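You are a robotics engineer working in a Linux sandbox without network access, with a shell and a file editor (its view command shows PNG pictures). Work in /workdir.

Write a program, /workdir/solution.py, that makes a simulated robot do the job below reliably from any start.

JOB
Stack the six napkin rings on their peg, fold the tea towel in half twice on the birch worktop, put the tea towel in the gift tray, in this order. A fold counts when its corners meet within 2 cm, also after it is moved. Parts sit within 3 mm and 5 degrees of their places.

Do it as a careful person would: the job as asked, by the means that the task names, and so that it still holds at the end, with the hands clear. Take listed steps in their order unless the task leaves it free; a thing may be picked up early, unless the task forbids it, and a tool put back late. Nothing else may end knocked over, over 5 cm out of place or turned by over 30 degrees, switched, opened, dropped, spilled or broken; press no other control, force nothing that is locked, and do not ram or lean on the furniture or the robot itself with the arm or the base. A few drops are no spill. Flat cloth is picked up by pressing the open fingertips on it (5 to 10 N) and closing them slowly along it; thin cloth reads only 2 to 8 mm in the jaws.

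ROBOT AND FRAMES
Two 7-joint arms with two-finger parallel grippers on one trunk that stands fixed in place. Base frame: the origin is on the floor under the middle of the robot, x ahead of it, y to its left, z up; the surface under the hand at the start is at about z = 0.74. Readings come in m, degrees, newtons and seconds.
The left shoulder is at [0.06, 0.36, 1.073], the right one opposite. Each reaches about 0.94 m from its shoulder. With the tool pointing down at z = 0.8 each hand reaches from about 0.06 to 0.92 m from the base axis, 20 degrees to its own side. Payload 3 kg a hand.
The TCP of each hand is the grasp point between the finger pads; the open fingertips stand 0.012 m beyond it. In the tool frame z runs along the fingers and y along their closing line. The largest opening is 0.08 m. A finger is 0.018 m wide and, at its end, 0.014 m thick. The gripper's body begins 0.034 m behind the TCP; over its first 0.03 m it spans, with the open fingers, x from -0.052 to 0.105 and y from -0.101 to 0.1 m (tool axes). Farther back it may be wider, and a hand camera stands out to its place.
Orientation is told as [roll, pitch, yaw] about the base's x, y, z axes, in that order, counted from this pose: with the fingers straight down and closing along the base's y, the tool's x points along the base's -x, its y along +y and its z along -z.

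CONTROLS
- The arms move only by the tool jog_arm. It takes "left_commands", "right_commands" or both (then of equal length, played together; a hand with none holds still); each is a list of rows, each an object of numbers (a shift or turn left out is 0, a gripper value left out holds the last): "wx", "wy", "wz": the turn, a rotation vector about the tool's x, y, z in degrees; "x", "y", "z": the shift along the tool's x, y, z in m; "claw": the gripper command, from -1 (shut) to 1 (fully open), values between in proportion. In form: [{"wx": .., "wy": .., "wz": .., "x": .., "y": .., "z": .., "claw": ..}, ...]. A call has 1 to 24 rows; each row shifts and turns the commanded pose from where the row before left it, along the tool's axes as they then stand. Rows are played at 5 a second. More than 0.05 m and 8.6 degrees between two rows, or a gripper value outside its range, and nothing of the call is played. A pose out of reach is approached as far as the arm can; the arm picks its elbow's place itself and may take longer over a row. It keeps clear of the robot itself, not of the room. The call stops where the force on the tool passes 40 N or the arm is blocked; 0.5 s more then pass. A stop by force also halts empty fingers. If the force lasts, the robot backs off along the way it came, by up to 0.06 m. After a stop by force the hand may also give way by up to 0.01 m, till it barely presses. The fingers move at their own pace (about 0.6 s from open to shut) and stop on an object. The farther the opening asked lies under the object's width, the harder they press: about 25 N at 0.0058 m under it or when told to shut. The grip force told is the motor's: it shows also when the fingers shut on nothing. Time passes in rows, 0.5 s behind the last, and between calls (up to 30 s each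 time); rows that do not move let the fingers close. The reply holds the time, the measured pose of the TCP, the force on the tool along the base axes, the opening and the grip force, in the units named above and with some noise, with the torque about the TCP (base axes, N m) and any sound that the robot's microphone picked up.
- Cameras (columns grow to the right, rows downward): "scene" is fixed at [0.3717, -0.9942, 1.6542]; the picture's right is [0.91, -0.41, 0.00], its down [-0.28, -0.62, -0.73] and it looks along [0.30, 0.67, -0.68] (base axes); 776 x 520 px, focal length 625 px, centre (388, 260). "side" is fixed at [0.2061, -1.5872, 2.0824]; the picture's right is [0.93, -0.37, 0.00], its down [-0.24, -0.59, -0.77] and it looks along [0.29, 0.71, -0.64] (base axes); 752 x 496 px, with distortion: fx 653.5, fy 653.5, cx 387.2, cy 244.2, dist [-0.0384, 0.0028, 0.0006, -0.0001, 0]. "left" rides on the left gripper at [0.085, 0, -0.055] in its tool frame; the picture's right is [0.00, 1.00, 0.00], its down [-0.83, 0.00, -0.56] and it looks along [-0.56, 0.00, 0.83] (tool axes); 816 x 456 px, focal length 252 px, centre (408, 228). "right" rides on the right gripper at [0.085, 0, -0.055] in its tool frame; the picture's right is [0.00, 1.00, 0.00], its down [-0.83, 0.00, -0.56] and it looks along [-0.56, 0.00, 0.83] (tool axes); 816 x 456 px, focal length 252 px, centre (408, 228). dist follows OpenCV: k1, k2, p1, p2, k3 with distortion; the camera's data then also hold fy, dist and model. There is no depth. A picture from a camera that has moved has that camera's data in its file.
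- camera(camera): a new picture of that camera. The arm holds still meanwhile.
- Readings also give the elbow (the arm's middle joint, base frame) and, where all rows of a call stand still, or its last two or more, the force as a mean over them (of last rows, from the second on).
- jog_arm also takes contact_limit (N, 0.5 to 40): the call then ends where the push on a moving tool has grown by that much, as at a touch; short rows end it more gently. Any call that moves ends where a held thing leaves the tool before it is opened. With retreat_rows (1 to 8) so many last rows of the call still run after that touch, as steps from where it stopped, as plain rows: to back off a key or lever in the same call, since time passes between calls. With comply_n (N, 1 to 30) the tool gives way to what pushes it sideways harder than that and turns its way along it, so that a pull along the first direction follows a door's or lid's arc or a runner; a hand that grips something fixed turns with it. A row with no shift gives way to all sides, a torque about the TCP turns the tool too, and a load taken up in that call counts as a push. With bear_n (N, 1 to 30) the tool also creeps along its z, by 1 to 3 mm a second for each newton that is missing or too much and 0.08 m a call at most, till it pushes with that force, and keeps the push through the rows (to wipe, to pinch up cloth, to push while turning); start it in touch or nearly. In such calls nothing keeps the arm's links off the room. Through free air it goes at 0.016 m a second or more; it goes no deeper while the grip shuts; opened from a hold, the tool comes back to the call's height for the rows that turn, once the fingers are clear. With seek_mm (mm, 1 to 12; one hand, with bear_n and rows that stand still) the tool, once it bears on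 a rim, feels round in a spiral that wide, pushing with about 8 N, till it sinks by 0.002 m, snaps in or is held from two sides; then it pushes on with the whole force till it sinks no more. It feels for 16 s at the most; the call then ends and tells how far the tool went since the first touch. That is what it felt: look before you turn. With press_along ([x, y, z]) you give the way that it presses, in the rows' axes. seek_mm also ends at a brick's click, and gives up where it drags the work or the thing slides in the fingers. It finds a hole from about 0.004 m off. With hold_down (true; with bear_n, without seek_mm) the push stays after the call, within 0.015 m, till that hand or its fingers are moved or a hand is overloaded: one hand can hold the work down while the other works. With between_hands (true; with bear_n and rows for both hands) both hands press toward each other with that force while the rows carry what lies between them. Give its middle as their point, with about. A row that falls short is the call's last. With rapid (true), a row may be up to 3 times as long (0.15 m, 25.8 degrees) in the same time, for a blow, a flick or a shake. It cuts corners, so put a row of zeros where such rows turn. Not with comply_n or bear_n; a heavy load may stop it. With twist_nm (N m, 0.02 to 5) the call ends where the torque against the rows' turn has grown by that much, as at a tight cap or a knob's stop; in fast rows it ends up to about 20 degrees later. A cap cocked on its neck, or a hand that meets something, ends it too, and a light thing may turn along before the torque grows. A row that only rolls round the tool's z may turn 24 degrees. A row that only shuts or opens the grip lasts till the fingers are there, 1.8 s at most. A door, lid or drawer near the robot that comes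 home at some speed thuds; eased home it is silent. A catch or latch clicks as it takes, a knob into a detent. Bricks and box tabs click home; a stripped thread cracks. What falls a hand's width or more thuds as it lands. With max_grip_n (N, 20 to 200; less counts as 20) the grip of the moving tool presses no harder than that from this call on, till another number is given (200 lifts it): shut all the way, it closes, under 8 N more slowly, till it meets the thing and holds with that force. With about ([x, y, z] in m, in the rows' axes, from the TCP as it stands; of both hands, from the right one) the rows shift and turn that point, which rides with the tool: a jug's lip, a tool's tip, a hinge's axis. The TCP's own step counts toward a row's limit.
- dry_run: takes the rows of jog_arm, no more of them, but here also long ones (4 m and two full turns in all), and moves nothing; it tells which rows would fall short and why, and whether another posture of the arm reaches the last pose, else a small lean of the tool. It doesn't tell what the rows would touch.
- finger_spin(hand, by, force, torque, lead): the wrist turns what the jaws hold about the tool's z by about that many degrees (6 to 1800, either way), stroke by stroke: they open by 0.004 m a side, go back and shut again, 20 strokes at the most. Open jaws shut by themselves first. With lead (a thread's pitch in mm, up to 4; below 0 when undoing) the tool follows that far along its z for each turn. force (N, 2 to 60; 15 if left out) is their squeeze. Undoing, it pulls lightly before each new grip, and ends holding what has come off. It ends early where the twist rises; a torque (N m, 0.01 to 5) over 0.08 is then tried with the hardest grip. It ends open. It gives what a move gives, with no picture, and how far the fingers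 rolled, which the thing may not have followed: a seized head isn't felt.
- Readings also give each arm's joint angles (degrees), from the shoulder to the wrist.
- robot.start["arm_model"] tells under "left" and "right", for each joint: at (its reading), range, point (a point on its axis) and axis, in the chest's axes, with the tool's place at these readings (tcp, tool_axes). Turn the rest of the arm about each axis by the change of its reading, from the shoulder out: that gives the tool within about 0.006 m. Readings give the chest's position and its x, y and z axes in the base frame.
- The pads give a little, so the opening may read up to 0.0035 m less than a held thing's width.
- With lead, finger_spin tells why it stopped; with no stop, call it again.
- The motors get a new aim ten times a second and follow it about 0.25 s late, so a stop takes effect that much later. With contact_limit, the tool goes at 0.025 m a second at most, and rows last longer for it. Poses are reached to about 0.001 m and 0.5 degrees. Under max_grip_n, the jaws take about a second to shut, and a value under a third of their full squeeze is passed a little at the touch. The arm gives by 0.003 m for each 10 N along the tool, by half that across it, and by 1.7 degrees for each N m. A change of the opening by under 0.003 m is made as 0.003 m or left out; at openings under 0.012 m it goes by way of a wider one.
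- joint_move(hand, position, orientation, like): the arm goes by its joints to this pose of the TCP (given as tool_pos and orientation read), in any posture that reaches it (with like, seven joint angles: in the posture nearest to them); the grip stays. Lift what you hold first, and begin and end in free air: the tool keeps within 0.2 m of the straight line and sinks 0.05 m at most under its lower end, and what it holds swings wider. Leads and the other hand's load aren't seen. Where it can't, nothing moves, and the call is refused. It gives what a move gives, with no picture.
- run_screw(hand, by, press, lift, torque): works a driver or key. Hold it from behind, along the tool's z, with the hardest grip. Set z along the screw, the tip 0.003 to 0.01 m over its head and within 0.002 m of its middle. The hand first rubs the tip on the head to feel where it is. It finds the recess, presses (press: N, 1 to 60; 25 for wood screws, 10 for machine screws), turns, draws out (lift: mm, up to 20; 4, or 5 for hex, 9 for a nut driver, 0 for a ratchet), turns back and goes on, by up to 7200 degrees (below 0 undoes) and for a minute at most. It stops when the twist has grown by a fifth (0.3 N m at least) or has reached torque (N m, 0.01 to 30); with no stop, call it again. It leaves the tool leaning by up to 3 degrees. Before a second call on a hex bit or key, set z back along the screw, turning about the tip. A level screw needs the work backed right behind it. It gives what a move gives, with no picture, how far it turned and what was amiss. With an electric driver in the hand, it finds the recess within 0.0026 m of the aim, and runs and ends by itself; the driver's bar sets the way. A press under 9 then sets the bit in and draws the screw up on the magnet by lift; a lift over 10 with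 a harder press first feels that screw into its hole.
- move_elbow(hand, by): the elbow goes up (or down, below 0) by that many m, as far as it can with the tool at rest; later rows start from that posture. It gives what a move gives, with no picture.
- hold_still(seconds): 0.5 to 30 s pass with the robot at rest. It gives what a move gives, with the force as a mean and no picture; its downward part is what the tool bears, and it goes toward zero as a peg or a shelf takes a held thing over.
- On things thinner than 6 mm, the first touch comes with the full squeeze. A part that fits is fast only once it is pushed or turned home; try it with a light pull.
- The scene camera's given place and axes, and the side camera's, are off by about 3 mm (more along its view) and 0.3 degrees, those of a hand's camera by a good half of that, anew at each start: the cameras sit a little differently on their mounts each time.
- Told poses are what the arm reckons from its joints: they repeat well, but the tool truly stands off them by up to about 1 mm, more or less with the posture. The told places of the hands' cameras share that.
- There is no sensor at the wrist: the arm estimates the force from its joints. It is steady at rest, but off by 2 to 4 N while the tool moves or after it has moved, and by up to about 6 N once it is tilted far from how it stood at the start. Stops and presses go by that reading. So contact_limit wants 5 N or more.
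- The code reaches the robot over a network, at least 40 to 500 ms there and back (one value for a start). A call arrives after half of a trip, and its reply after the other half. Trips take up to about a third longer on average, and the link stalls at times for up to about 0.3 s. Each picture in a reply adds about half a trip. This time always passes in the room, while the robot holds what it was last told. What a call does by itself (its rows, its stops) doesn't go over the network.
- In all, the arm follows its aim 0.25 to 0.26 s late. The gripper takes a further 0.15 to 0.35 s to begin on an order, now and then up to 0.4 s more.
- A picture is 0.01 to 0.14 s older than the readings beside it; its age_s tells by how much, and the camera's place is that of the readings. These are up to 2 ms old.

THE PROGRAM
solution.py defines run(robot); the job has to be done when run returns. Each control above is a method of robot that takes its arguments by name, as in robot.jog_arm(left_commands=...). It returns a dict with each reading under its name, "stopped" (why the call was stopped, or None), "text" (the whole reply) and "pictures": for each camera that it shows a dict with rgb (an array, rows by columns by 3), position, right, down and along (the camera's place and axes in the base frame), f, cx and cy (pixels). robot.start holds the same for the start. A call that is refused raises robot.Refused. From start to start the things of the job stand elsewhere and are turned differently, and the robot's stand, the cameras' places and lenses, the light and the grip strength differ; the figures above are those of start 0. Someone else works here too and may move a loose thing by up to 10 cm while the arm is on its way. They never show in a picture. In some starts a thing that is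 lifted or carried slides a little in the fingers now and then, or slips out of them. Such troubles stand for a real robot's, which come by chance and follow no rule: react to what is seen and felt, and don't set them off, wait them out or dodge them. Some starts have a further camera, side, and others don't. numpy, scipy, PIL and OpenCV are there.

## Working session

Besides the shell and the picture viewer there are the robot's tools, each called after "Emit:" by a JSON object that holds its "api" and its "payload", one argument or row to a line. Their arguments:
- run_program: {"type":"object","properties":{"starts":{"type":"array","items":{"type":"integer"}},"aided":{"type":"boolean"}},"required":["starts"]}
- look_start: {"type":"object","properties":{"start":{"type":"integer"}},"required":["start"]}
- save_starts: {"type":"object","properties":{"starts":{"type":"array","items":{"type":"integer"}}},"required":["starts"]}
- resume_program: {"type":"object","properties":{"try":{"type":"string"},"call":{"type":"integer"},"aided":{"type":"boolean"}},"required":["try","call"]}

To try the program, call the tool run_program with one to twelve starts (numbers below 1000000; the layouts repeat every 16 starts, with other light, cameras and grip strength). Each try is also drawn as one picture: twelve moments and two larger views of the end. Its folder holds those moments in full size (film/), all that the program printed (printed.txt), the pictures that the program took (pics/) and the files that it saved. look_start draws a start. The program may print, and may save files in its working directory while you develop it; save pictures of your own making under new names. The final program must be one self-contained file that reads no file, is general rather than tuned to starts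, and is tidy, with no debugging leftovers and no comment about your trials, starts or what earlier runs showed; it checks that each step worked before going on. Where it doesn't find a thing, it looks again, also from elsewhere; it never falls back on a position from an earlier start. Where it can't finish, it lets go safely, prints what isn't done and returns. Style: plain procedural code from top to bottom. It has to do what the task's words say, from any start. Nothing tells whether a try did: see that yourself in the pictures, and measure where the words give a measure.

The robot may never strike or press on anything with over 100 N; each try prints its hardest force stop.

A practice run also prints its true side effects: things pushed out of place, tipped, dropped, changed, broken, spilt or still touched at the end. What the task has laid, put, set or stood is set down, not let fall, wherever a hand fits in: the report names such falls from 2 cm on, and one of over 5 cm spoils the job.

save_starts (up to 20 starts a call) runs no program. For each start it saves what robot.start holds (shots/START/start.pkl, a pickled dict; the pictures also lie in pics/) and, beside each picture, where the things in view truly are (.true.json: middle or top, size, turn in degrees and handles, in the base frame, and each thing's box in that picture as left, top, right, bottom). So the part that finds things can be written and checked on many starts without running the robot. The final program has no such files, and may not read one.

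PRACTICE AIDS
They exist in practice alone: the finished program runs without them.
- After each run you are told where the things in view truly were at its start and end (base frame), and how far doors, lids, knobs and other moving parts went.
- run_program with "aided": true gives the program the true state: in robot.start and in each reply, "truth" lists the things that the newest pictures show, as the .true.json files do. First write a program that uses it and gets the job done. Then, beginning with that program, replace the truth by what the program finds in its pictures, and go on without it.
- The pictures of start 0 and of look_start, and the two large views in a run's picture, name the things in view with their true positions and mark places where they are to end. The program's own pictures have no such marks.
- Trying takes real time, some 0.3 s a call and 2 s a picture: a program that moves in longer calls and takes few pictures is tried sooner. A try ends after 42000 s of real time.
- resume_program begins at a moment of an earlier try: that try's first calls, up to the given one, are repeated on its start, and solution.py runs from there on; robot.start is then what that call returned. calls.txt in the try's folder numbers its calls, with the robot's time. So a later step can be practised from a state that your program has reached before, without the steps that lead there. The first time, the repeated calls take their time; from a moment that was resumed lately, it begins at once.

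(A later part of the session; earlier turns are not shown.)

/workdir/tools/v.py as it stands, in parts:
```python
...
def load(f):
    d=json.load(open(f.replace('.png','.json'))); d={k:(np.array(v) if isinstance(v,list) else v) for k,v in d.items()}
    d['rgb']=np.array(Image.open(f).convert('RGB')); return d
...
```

```bash
cd /workdir; python3 - <<'E'
import numpy as np
C={1524:[[480,-290,745],[482,-289,752],[473,-293,749],[472,-291,748]],
1525:[[391,-265,745],[394,-265,754],[381,-265,750],[378,-265,749]],
1526:[[377,-228,745],[378,-232,750],[368,-236,748],[368,-228,747]],
1527:[[436,-337,745],[434,-337,750],[423,-341,748],[424,-338,746]],
1528:[[387,-226,745],[386,-226,752],[380,-234,748],[378,-229,747]],
1529:[[478,-297,745],[477,-299,750],[473,-295,748],[472,-294,747]],
1530:[[434,-223,745],[439,-222,750],[425,-228,748],[424,-221,747]],
1531:[[486,-354,745],[481,-354,756],[476,-355,754],[473,-355,748]],
1532:[[459,-206,745],[453,-206,752],[447,-206,749],[448,-205,748]],
1533:[[430,-331,745],[435,-335,750],[425,-338,748],[421,-333,747]],
1534:[[459,-399,745],[463,-404,750],[452,-410,748],[450,-406,747]],
1535:[[402,-288,745],[406,-289,750],[392,-290,748],[393,-288,747]]}
R={1524:((619,398),[(619,399),(618,398),(618,399),(618,399),(618,399),(618,398)]),
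1525:((570,355),[(569,356),(569,356),(569,356),(570,356),(569,355),(571,355)]),
1526:((570,456),[(571,456),(570,457),(570,456),(570,456),(569,456),(570,456)]),
1527:((612,282),[(612,282),(611,282),(612,282),(613,283),(612,283),(612,282)]),
1528:((553,446),[(552,446),(553,446),(554,446),(552,446),(552,446),(552,446)]),
1529:((670,356),[(670,356),(671,356),(669,356),(670,356),(669,356),(669,356)]),
1530:((570,455),[(569,455),(569,456),(571,456),(569,455),(569,455),(569,455)]),
1531:((664,287),[(664,288),(664,288),(663,287),(663,287),(663,287),(663,288)]),
1532:((646,461),[(646,461),(646,460),(645,460),(645,461),(645,460),(646,461)]),
1533:((669,355),[(670,356),(668,356),(668,356),(668,355),(667,355),(669,355)]),
1534:((670,305),[(670,306),(670,306),(670,305),(669,305),(670,306),(669,305)]),
1535:((615,296),[(615,295),(614,296),(614,295),(616,296),(615,296),(614,296)])}
for k,c in C.items():
    c=np.array(c,float); p,r=R[k]
    print(k,'corners %.1f mm'%max(np.linalg.norm(a-b) for a in c for b in c),' rings off axis %.1f mm'%np.linalg.norm(np.array(r)-p,axis=1).max())
E
cmp solution.py runs/069_start1535/solution.py && echo "solution.py is the one that ran"
grep -n -i -E "open\(|pickle|truth|debug|dbg|import " solution.py
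for r in runs/069_start*; do echo -n "$(basename $r): "; ls $r/pics | grep -c '_left.png' | tr '\n' ' '; cat $r/printed.txt; done
python3 - <<'E'
from PIL import Image, ImageDraw
import glob
rs=sorted(glob.glob('/workdir/runs/069_start*'))
o=Image.new('RGB',(4*450,3*330))
for i,r in enumerate(rs):
    f=sorted(glob.glob(r+'/pics/*_right.png'))[-1]
    im=Image.open(f).convert('RGB').crop((258,30,558,250)).resize((450,330),Image.LANCZOS)
    ImageDraw.Draw(im).text((6,6),r[-4:],fill=(0,0,255))
    o.paste(im,((i%4)*450,(i//4)*330))
o.save('/workdir/view/end069.png')
E
```

```text
1524 corners 11.0 mm  rings off axis 1.4 mm
1525 corners 16.8 mm  rings off axis 1.4 mm
1526 corners 12.4 mm  rings off axis 1.0 mm
1527 corners 13.9 mm  rings off axis 1.4 mm
1528 corners 11.0 mm  rings off axis 1.0 mm
1529 corners 7.7 mm  rings off axis 1.0 mm
1530 corners 15.4 mm  rings off axis 1.4 mm
1531 corners 13.5 mm  rings off axis 1.4 mm
1532 corners 12.6 mm  rings off axis 1.4 mm
1533 corners 14.5 mm  rings off axis 2.0 mm
1534 corners 13.5 mm  rings off axis 1.0 mm
1535 corners 14.2 mm  rings off axis 1.4 mm
solution.py is the one that ran
5:import itertools
7:import cv2
8:import numpy as np
9:from scipy import ndimage
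10:from scipy.spatial.transform import Rotation
069_start1524: 48 Done: the rings are on the peg and the folded towel lies in the tray.
069_start1525: 49 Done: the rings are on the peg and the folded towel lies in the tray.
069_start1526: 52 Done: the rings are on the peg and the folded towel lies in the tray.
069_start1527: 57 Done: the rings are on the peg and the folded towel lies in the tray.
069_start1528: 49 Done: the rings are on the peg and the folded towel lies in the tray.
069_start1529: 53 Done: the rings are on the peg and the folded towel lies in the tray.
069_start1530: 49 Done: the rings are on the peg and the folded towel lies in the tray.
069_start1531: 53 Done: the rings are on the peg and the folded towel lies in the tray.
069_start1532: 48 Done: the rings are on the peg and the folded towel lies in the tray.
069_start1533: 52 Done: the rings are on the peg and the folded towel lies in the tray.
069_start1534: 47 Done: the rings are on the peg and the folded towel lies in the tray.
069_start1535: 48 Done: the rings are on the peg and the folded towel lies in the tray.
```

View /workdir/view/end069.png

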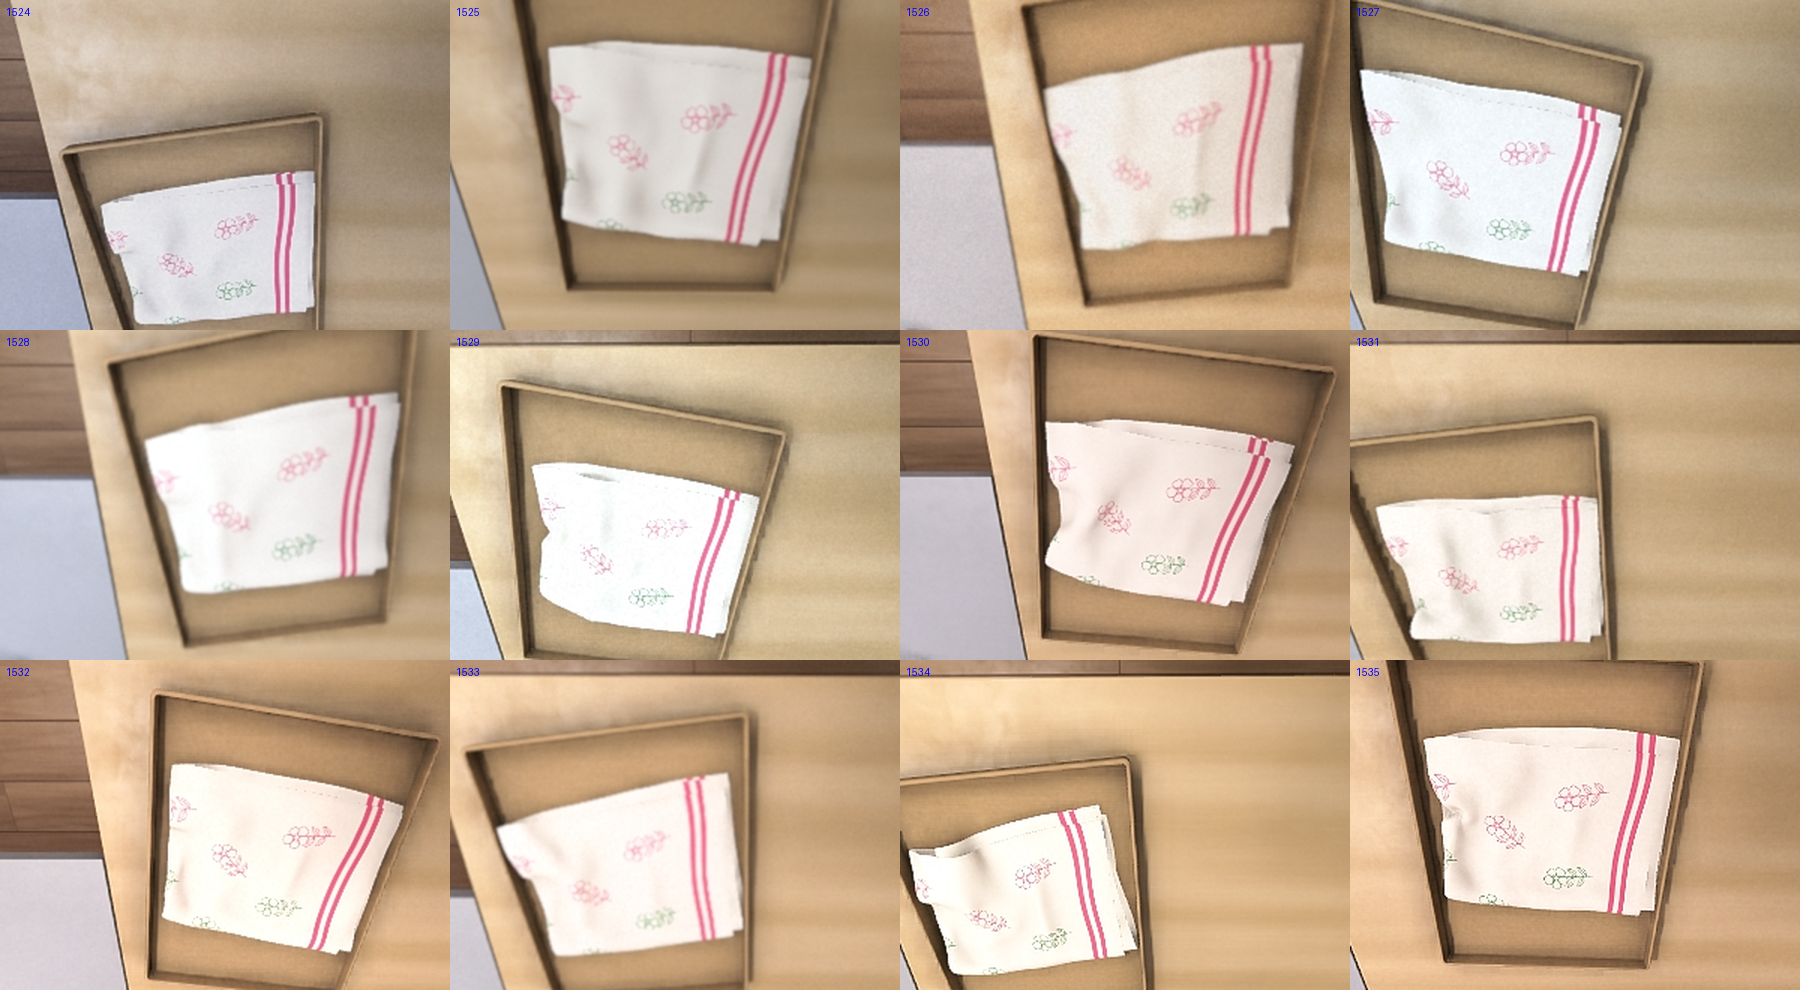

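```bash
cd /workdir; python3 - <<'E'
from PIL import Image, ImageDraw
import glob, json, os
import numpy as np
for r in sorted(glob.glob('runs/069_start*')):
    fs=sorted(glob.glob(r+'/pics/*_left.json'))
    P=[json.load(open(f))['position'] for f in fs]
    print(r[-4:],' '.join('%d'%round((p[2]-.74)*100) for p in P))
fs=sorted(glob.glob('runs/069_start1527/pics/*_left.png'))[4:46]
o=Image.new('RGB',(7*272,6*190))
for i,f in enumerate(fs):
    im=Image.open(f).convert('RGB').crop((136,40,680,420)).resize((272,190),Image.LANCZOS)
    ImageDraw.Draw(im).text((4,4),os.path.basename(f)[:3],fill=(0,0,255))
    o.paste(im,((i%7)*272,(i//7)*190))
o.save('view/r1527.png')
E
```

```text
1524 37 39 40 39 27 39 33 31 16 27 24 18 27 15 27 23 18 27 15 27 24 18 27 16 27 23 18 27 15 27 23 18 27 16 27 24 20 27 39 40 39 39 17 40 17 39 17 39
1525 42 39 39 39 39 33 31 16 27 23 18 27 15 27 23 18 27 15 27 21 19 27 16 15 27 23 18 27 16 27 25 19 27 15 16 27 25 21 27 39 39 39 39 18 39 17 40 17 40
1526 45 39 39 40 27 39 33 31 14 27 23 18 27 15 33 31 13 27 22 16 27 15 27 23 18 27 14 27 23 18 27 16 16 27 25 19 27 16 27 25 21 27 39 39 39 39 17 39 17 39 17 40
1527 40 39 40 39 27 39 33 31 13 27 33 31 14 27 25 19 27 14 27 23 19 27 16 27 24 18 27 15 27 24 18 27 16 27 33 31 15 27 24 18 27 16 15 27 24 20 27 40 39 39 39 17 39 17 40 17 40
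1528 38 39 39 39 27 39 39 33 31 14 27 23 18 27 16 27 24 18 27 15 27 24 18 27 16 27 22 16 27 17 27 27 21 27 17 27 27 23 27 39 39 39 40 17 39 18 39 17 39
1529 36 39 39 39 27 39 32 31 13 27 24 19 27 15 27 24 27 24 27 24 19 27 15 14 27 23 18 27 16 27 23 18 27 16 27 23 18 27 13 27 24 20 27 39 39 39 39 18 40 18 39 18 39
1530 41 39 40 39 39 33 31 15 27 23 17 27 15 27 24 18 27 15 27 24 18 27 16 15 27 23 18 27 17 17 27 26 21 27 15 27 26 22 27 39 39 39 39 17 39 17 39 18 39
1531 36 39 40 39 27 40 33 31 16 27 21 16 27 17 27 32 32 14 27 24 18 27 14 27 24 18 27 16 27 23 18 27 14 27 26 20 27 15 14 27 26 21 27 40 40 39 39 17 39 18 39 17 39
1532 38 39 40 39 27 39 32 31 13 27 24 19 27 15 27 24 18 27 15 27 23 18 27 15 27 21 15 27 16 27 25 19 27 12 27 24 20 27 39 40 39 39 17 40 18 39 18 39
1533 35 39 40 39 27 39 33 31 15 33 32 15 27 23 18 27 15 27 24 18 27 12 14 27 23 18 27 14 27 23 18 27 16 27 23 18 27 16 27 23 19 27 39 39 40 39 17 39 17 40 18 39
1534 43 39 40 39 39 33 31 15 27 23 18 27 15 27 23 18 27 15 27 23 18 27 16 27 23 17 27 16 27 23 18 27 14 27 25 21 27 39 39 40 39 17 39 17 40 18 39
1535 36 39 39 39 27 39 33 31 15 27 21 15 27 16 27 23 18 27 14 27 23 18 27 16 27 24 19 27 15 27 23 18 27 15 27 26 22 27 39 40 40 39 17 40 17 39 17 39
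```

View /workdir/view/r1527.png

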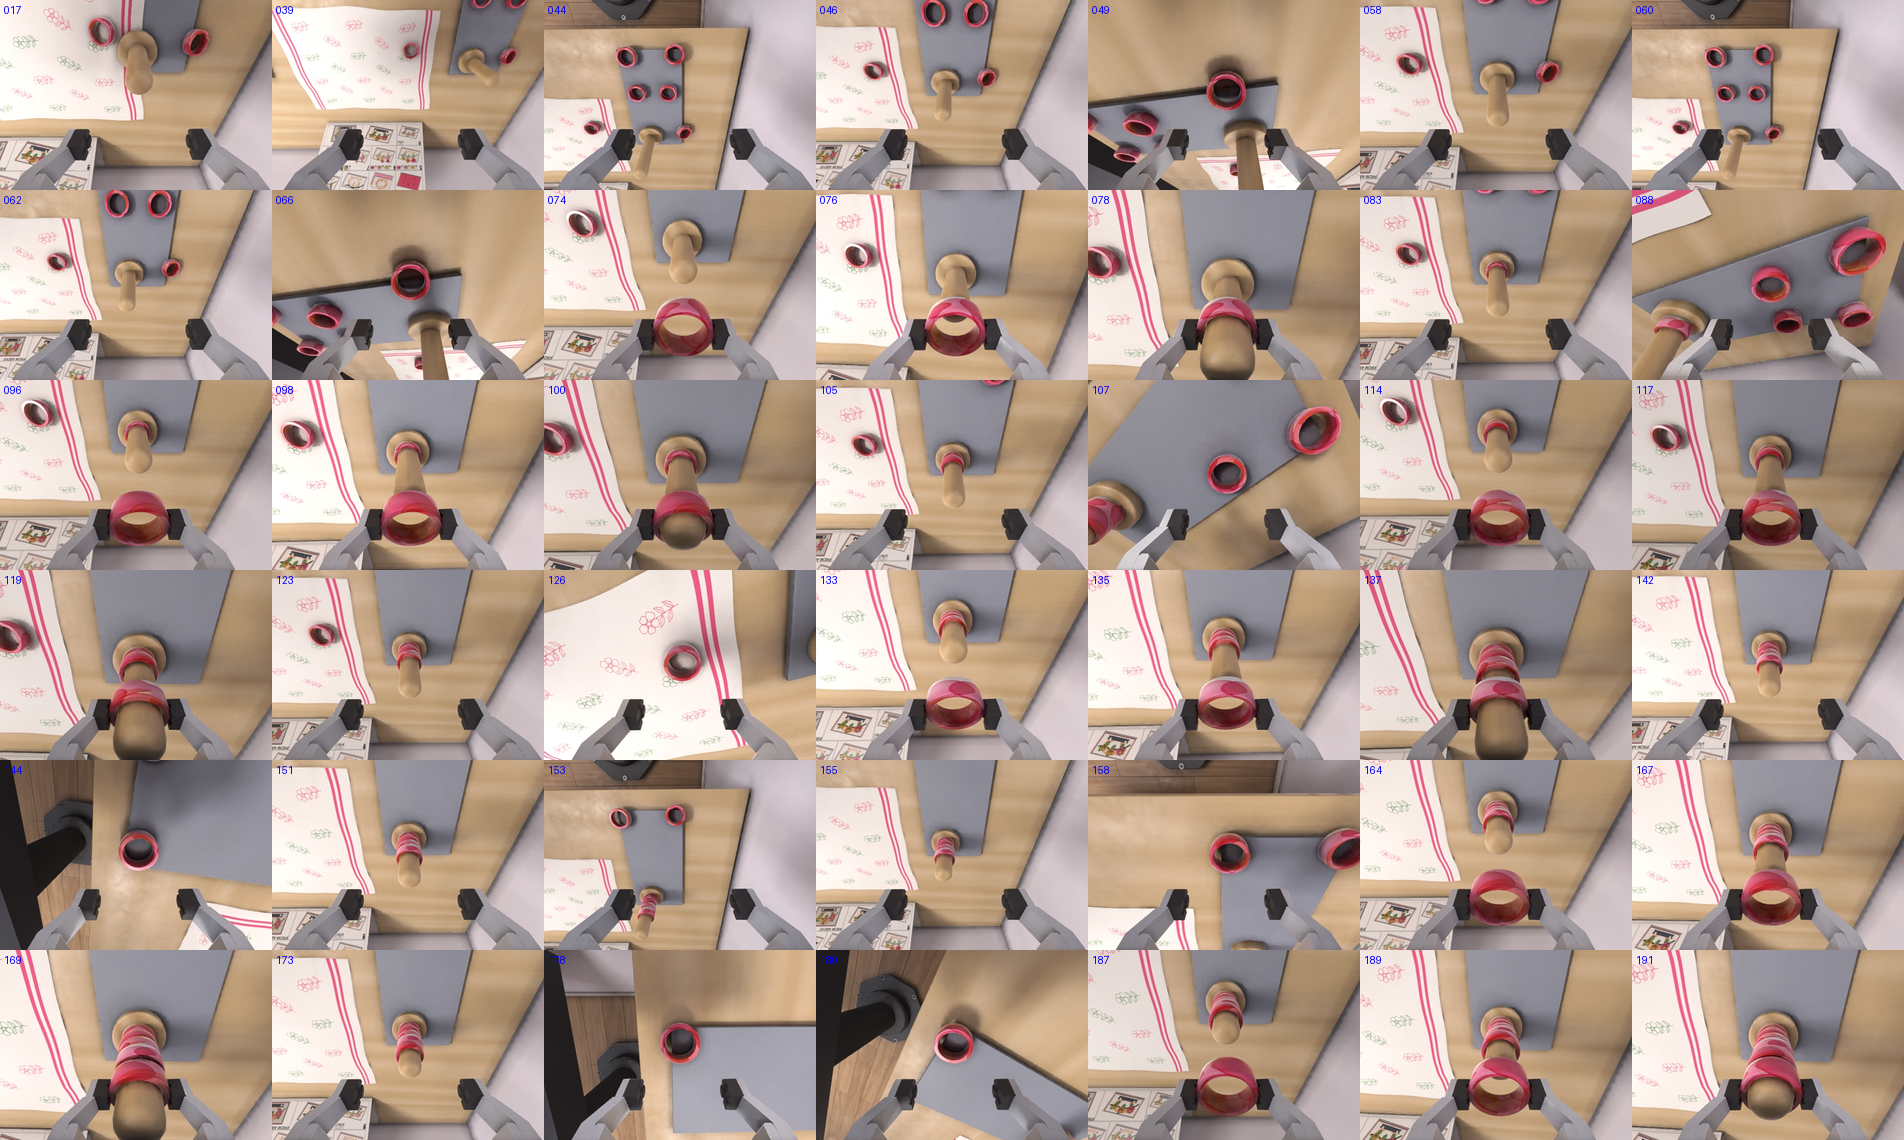

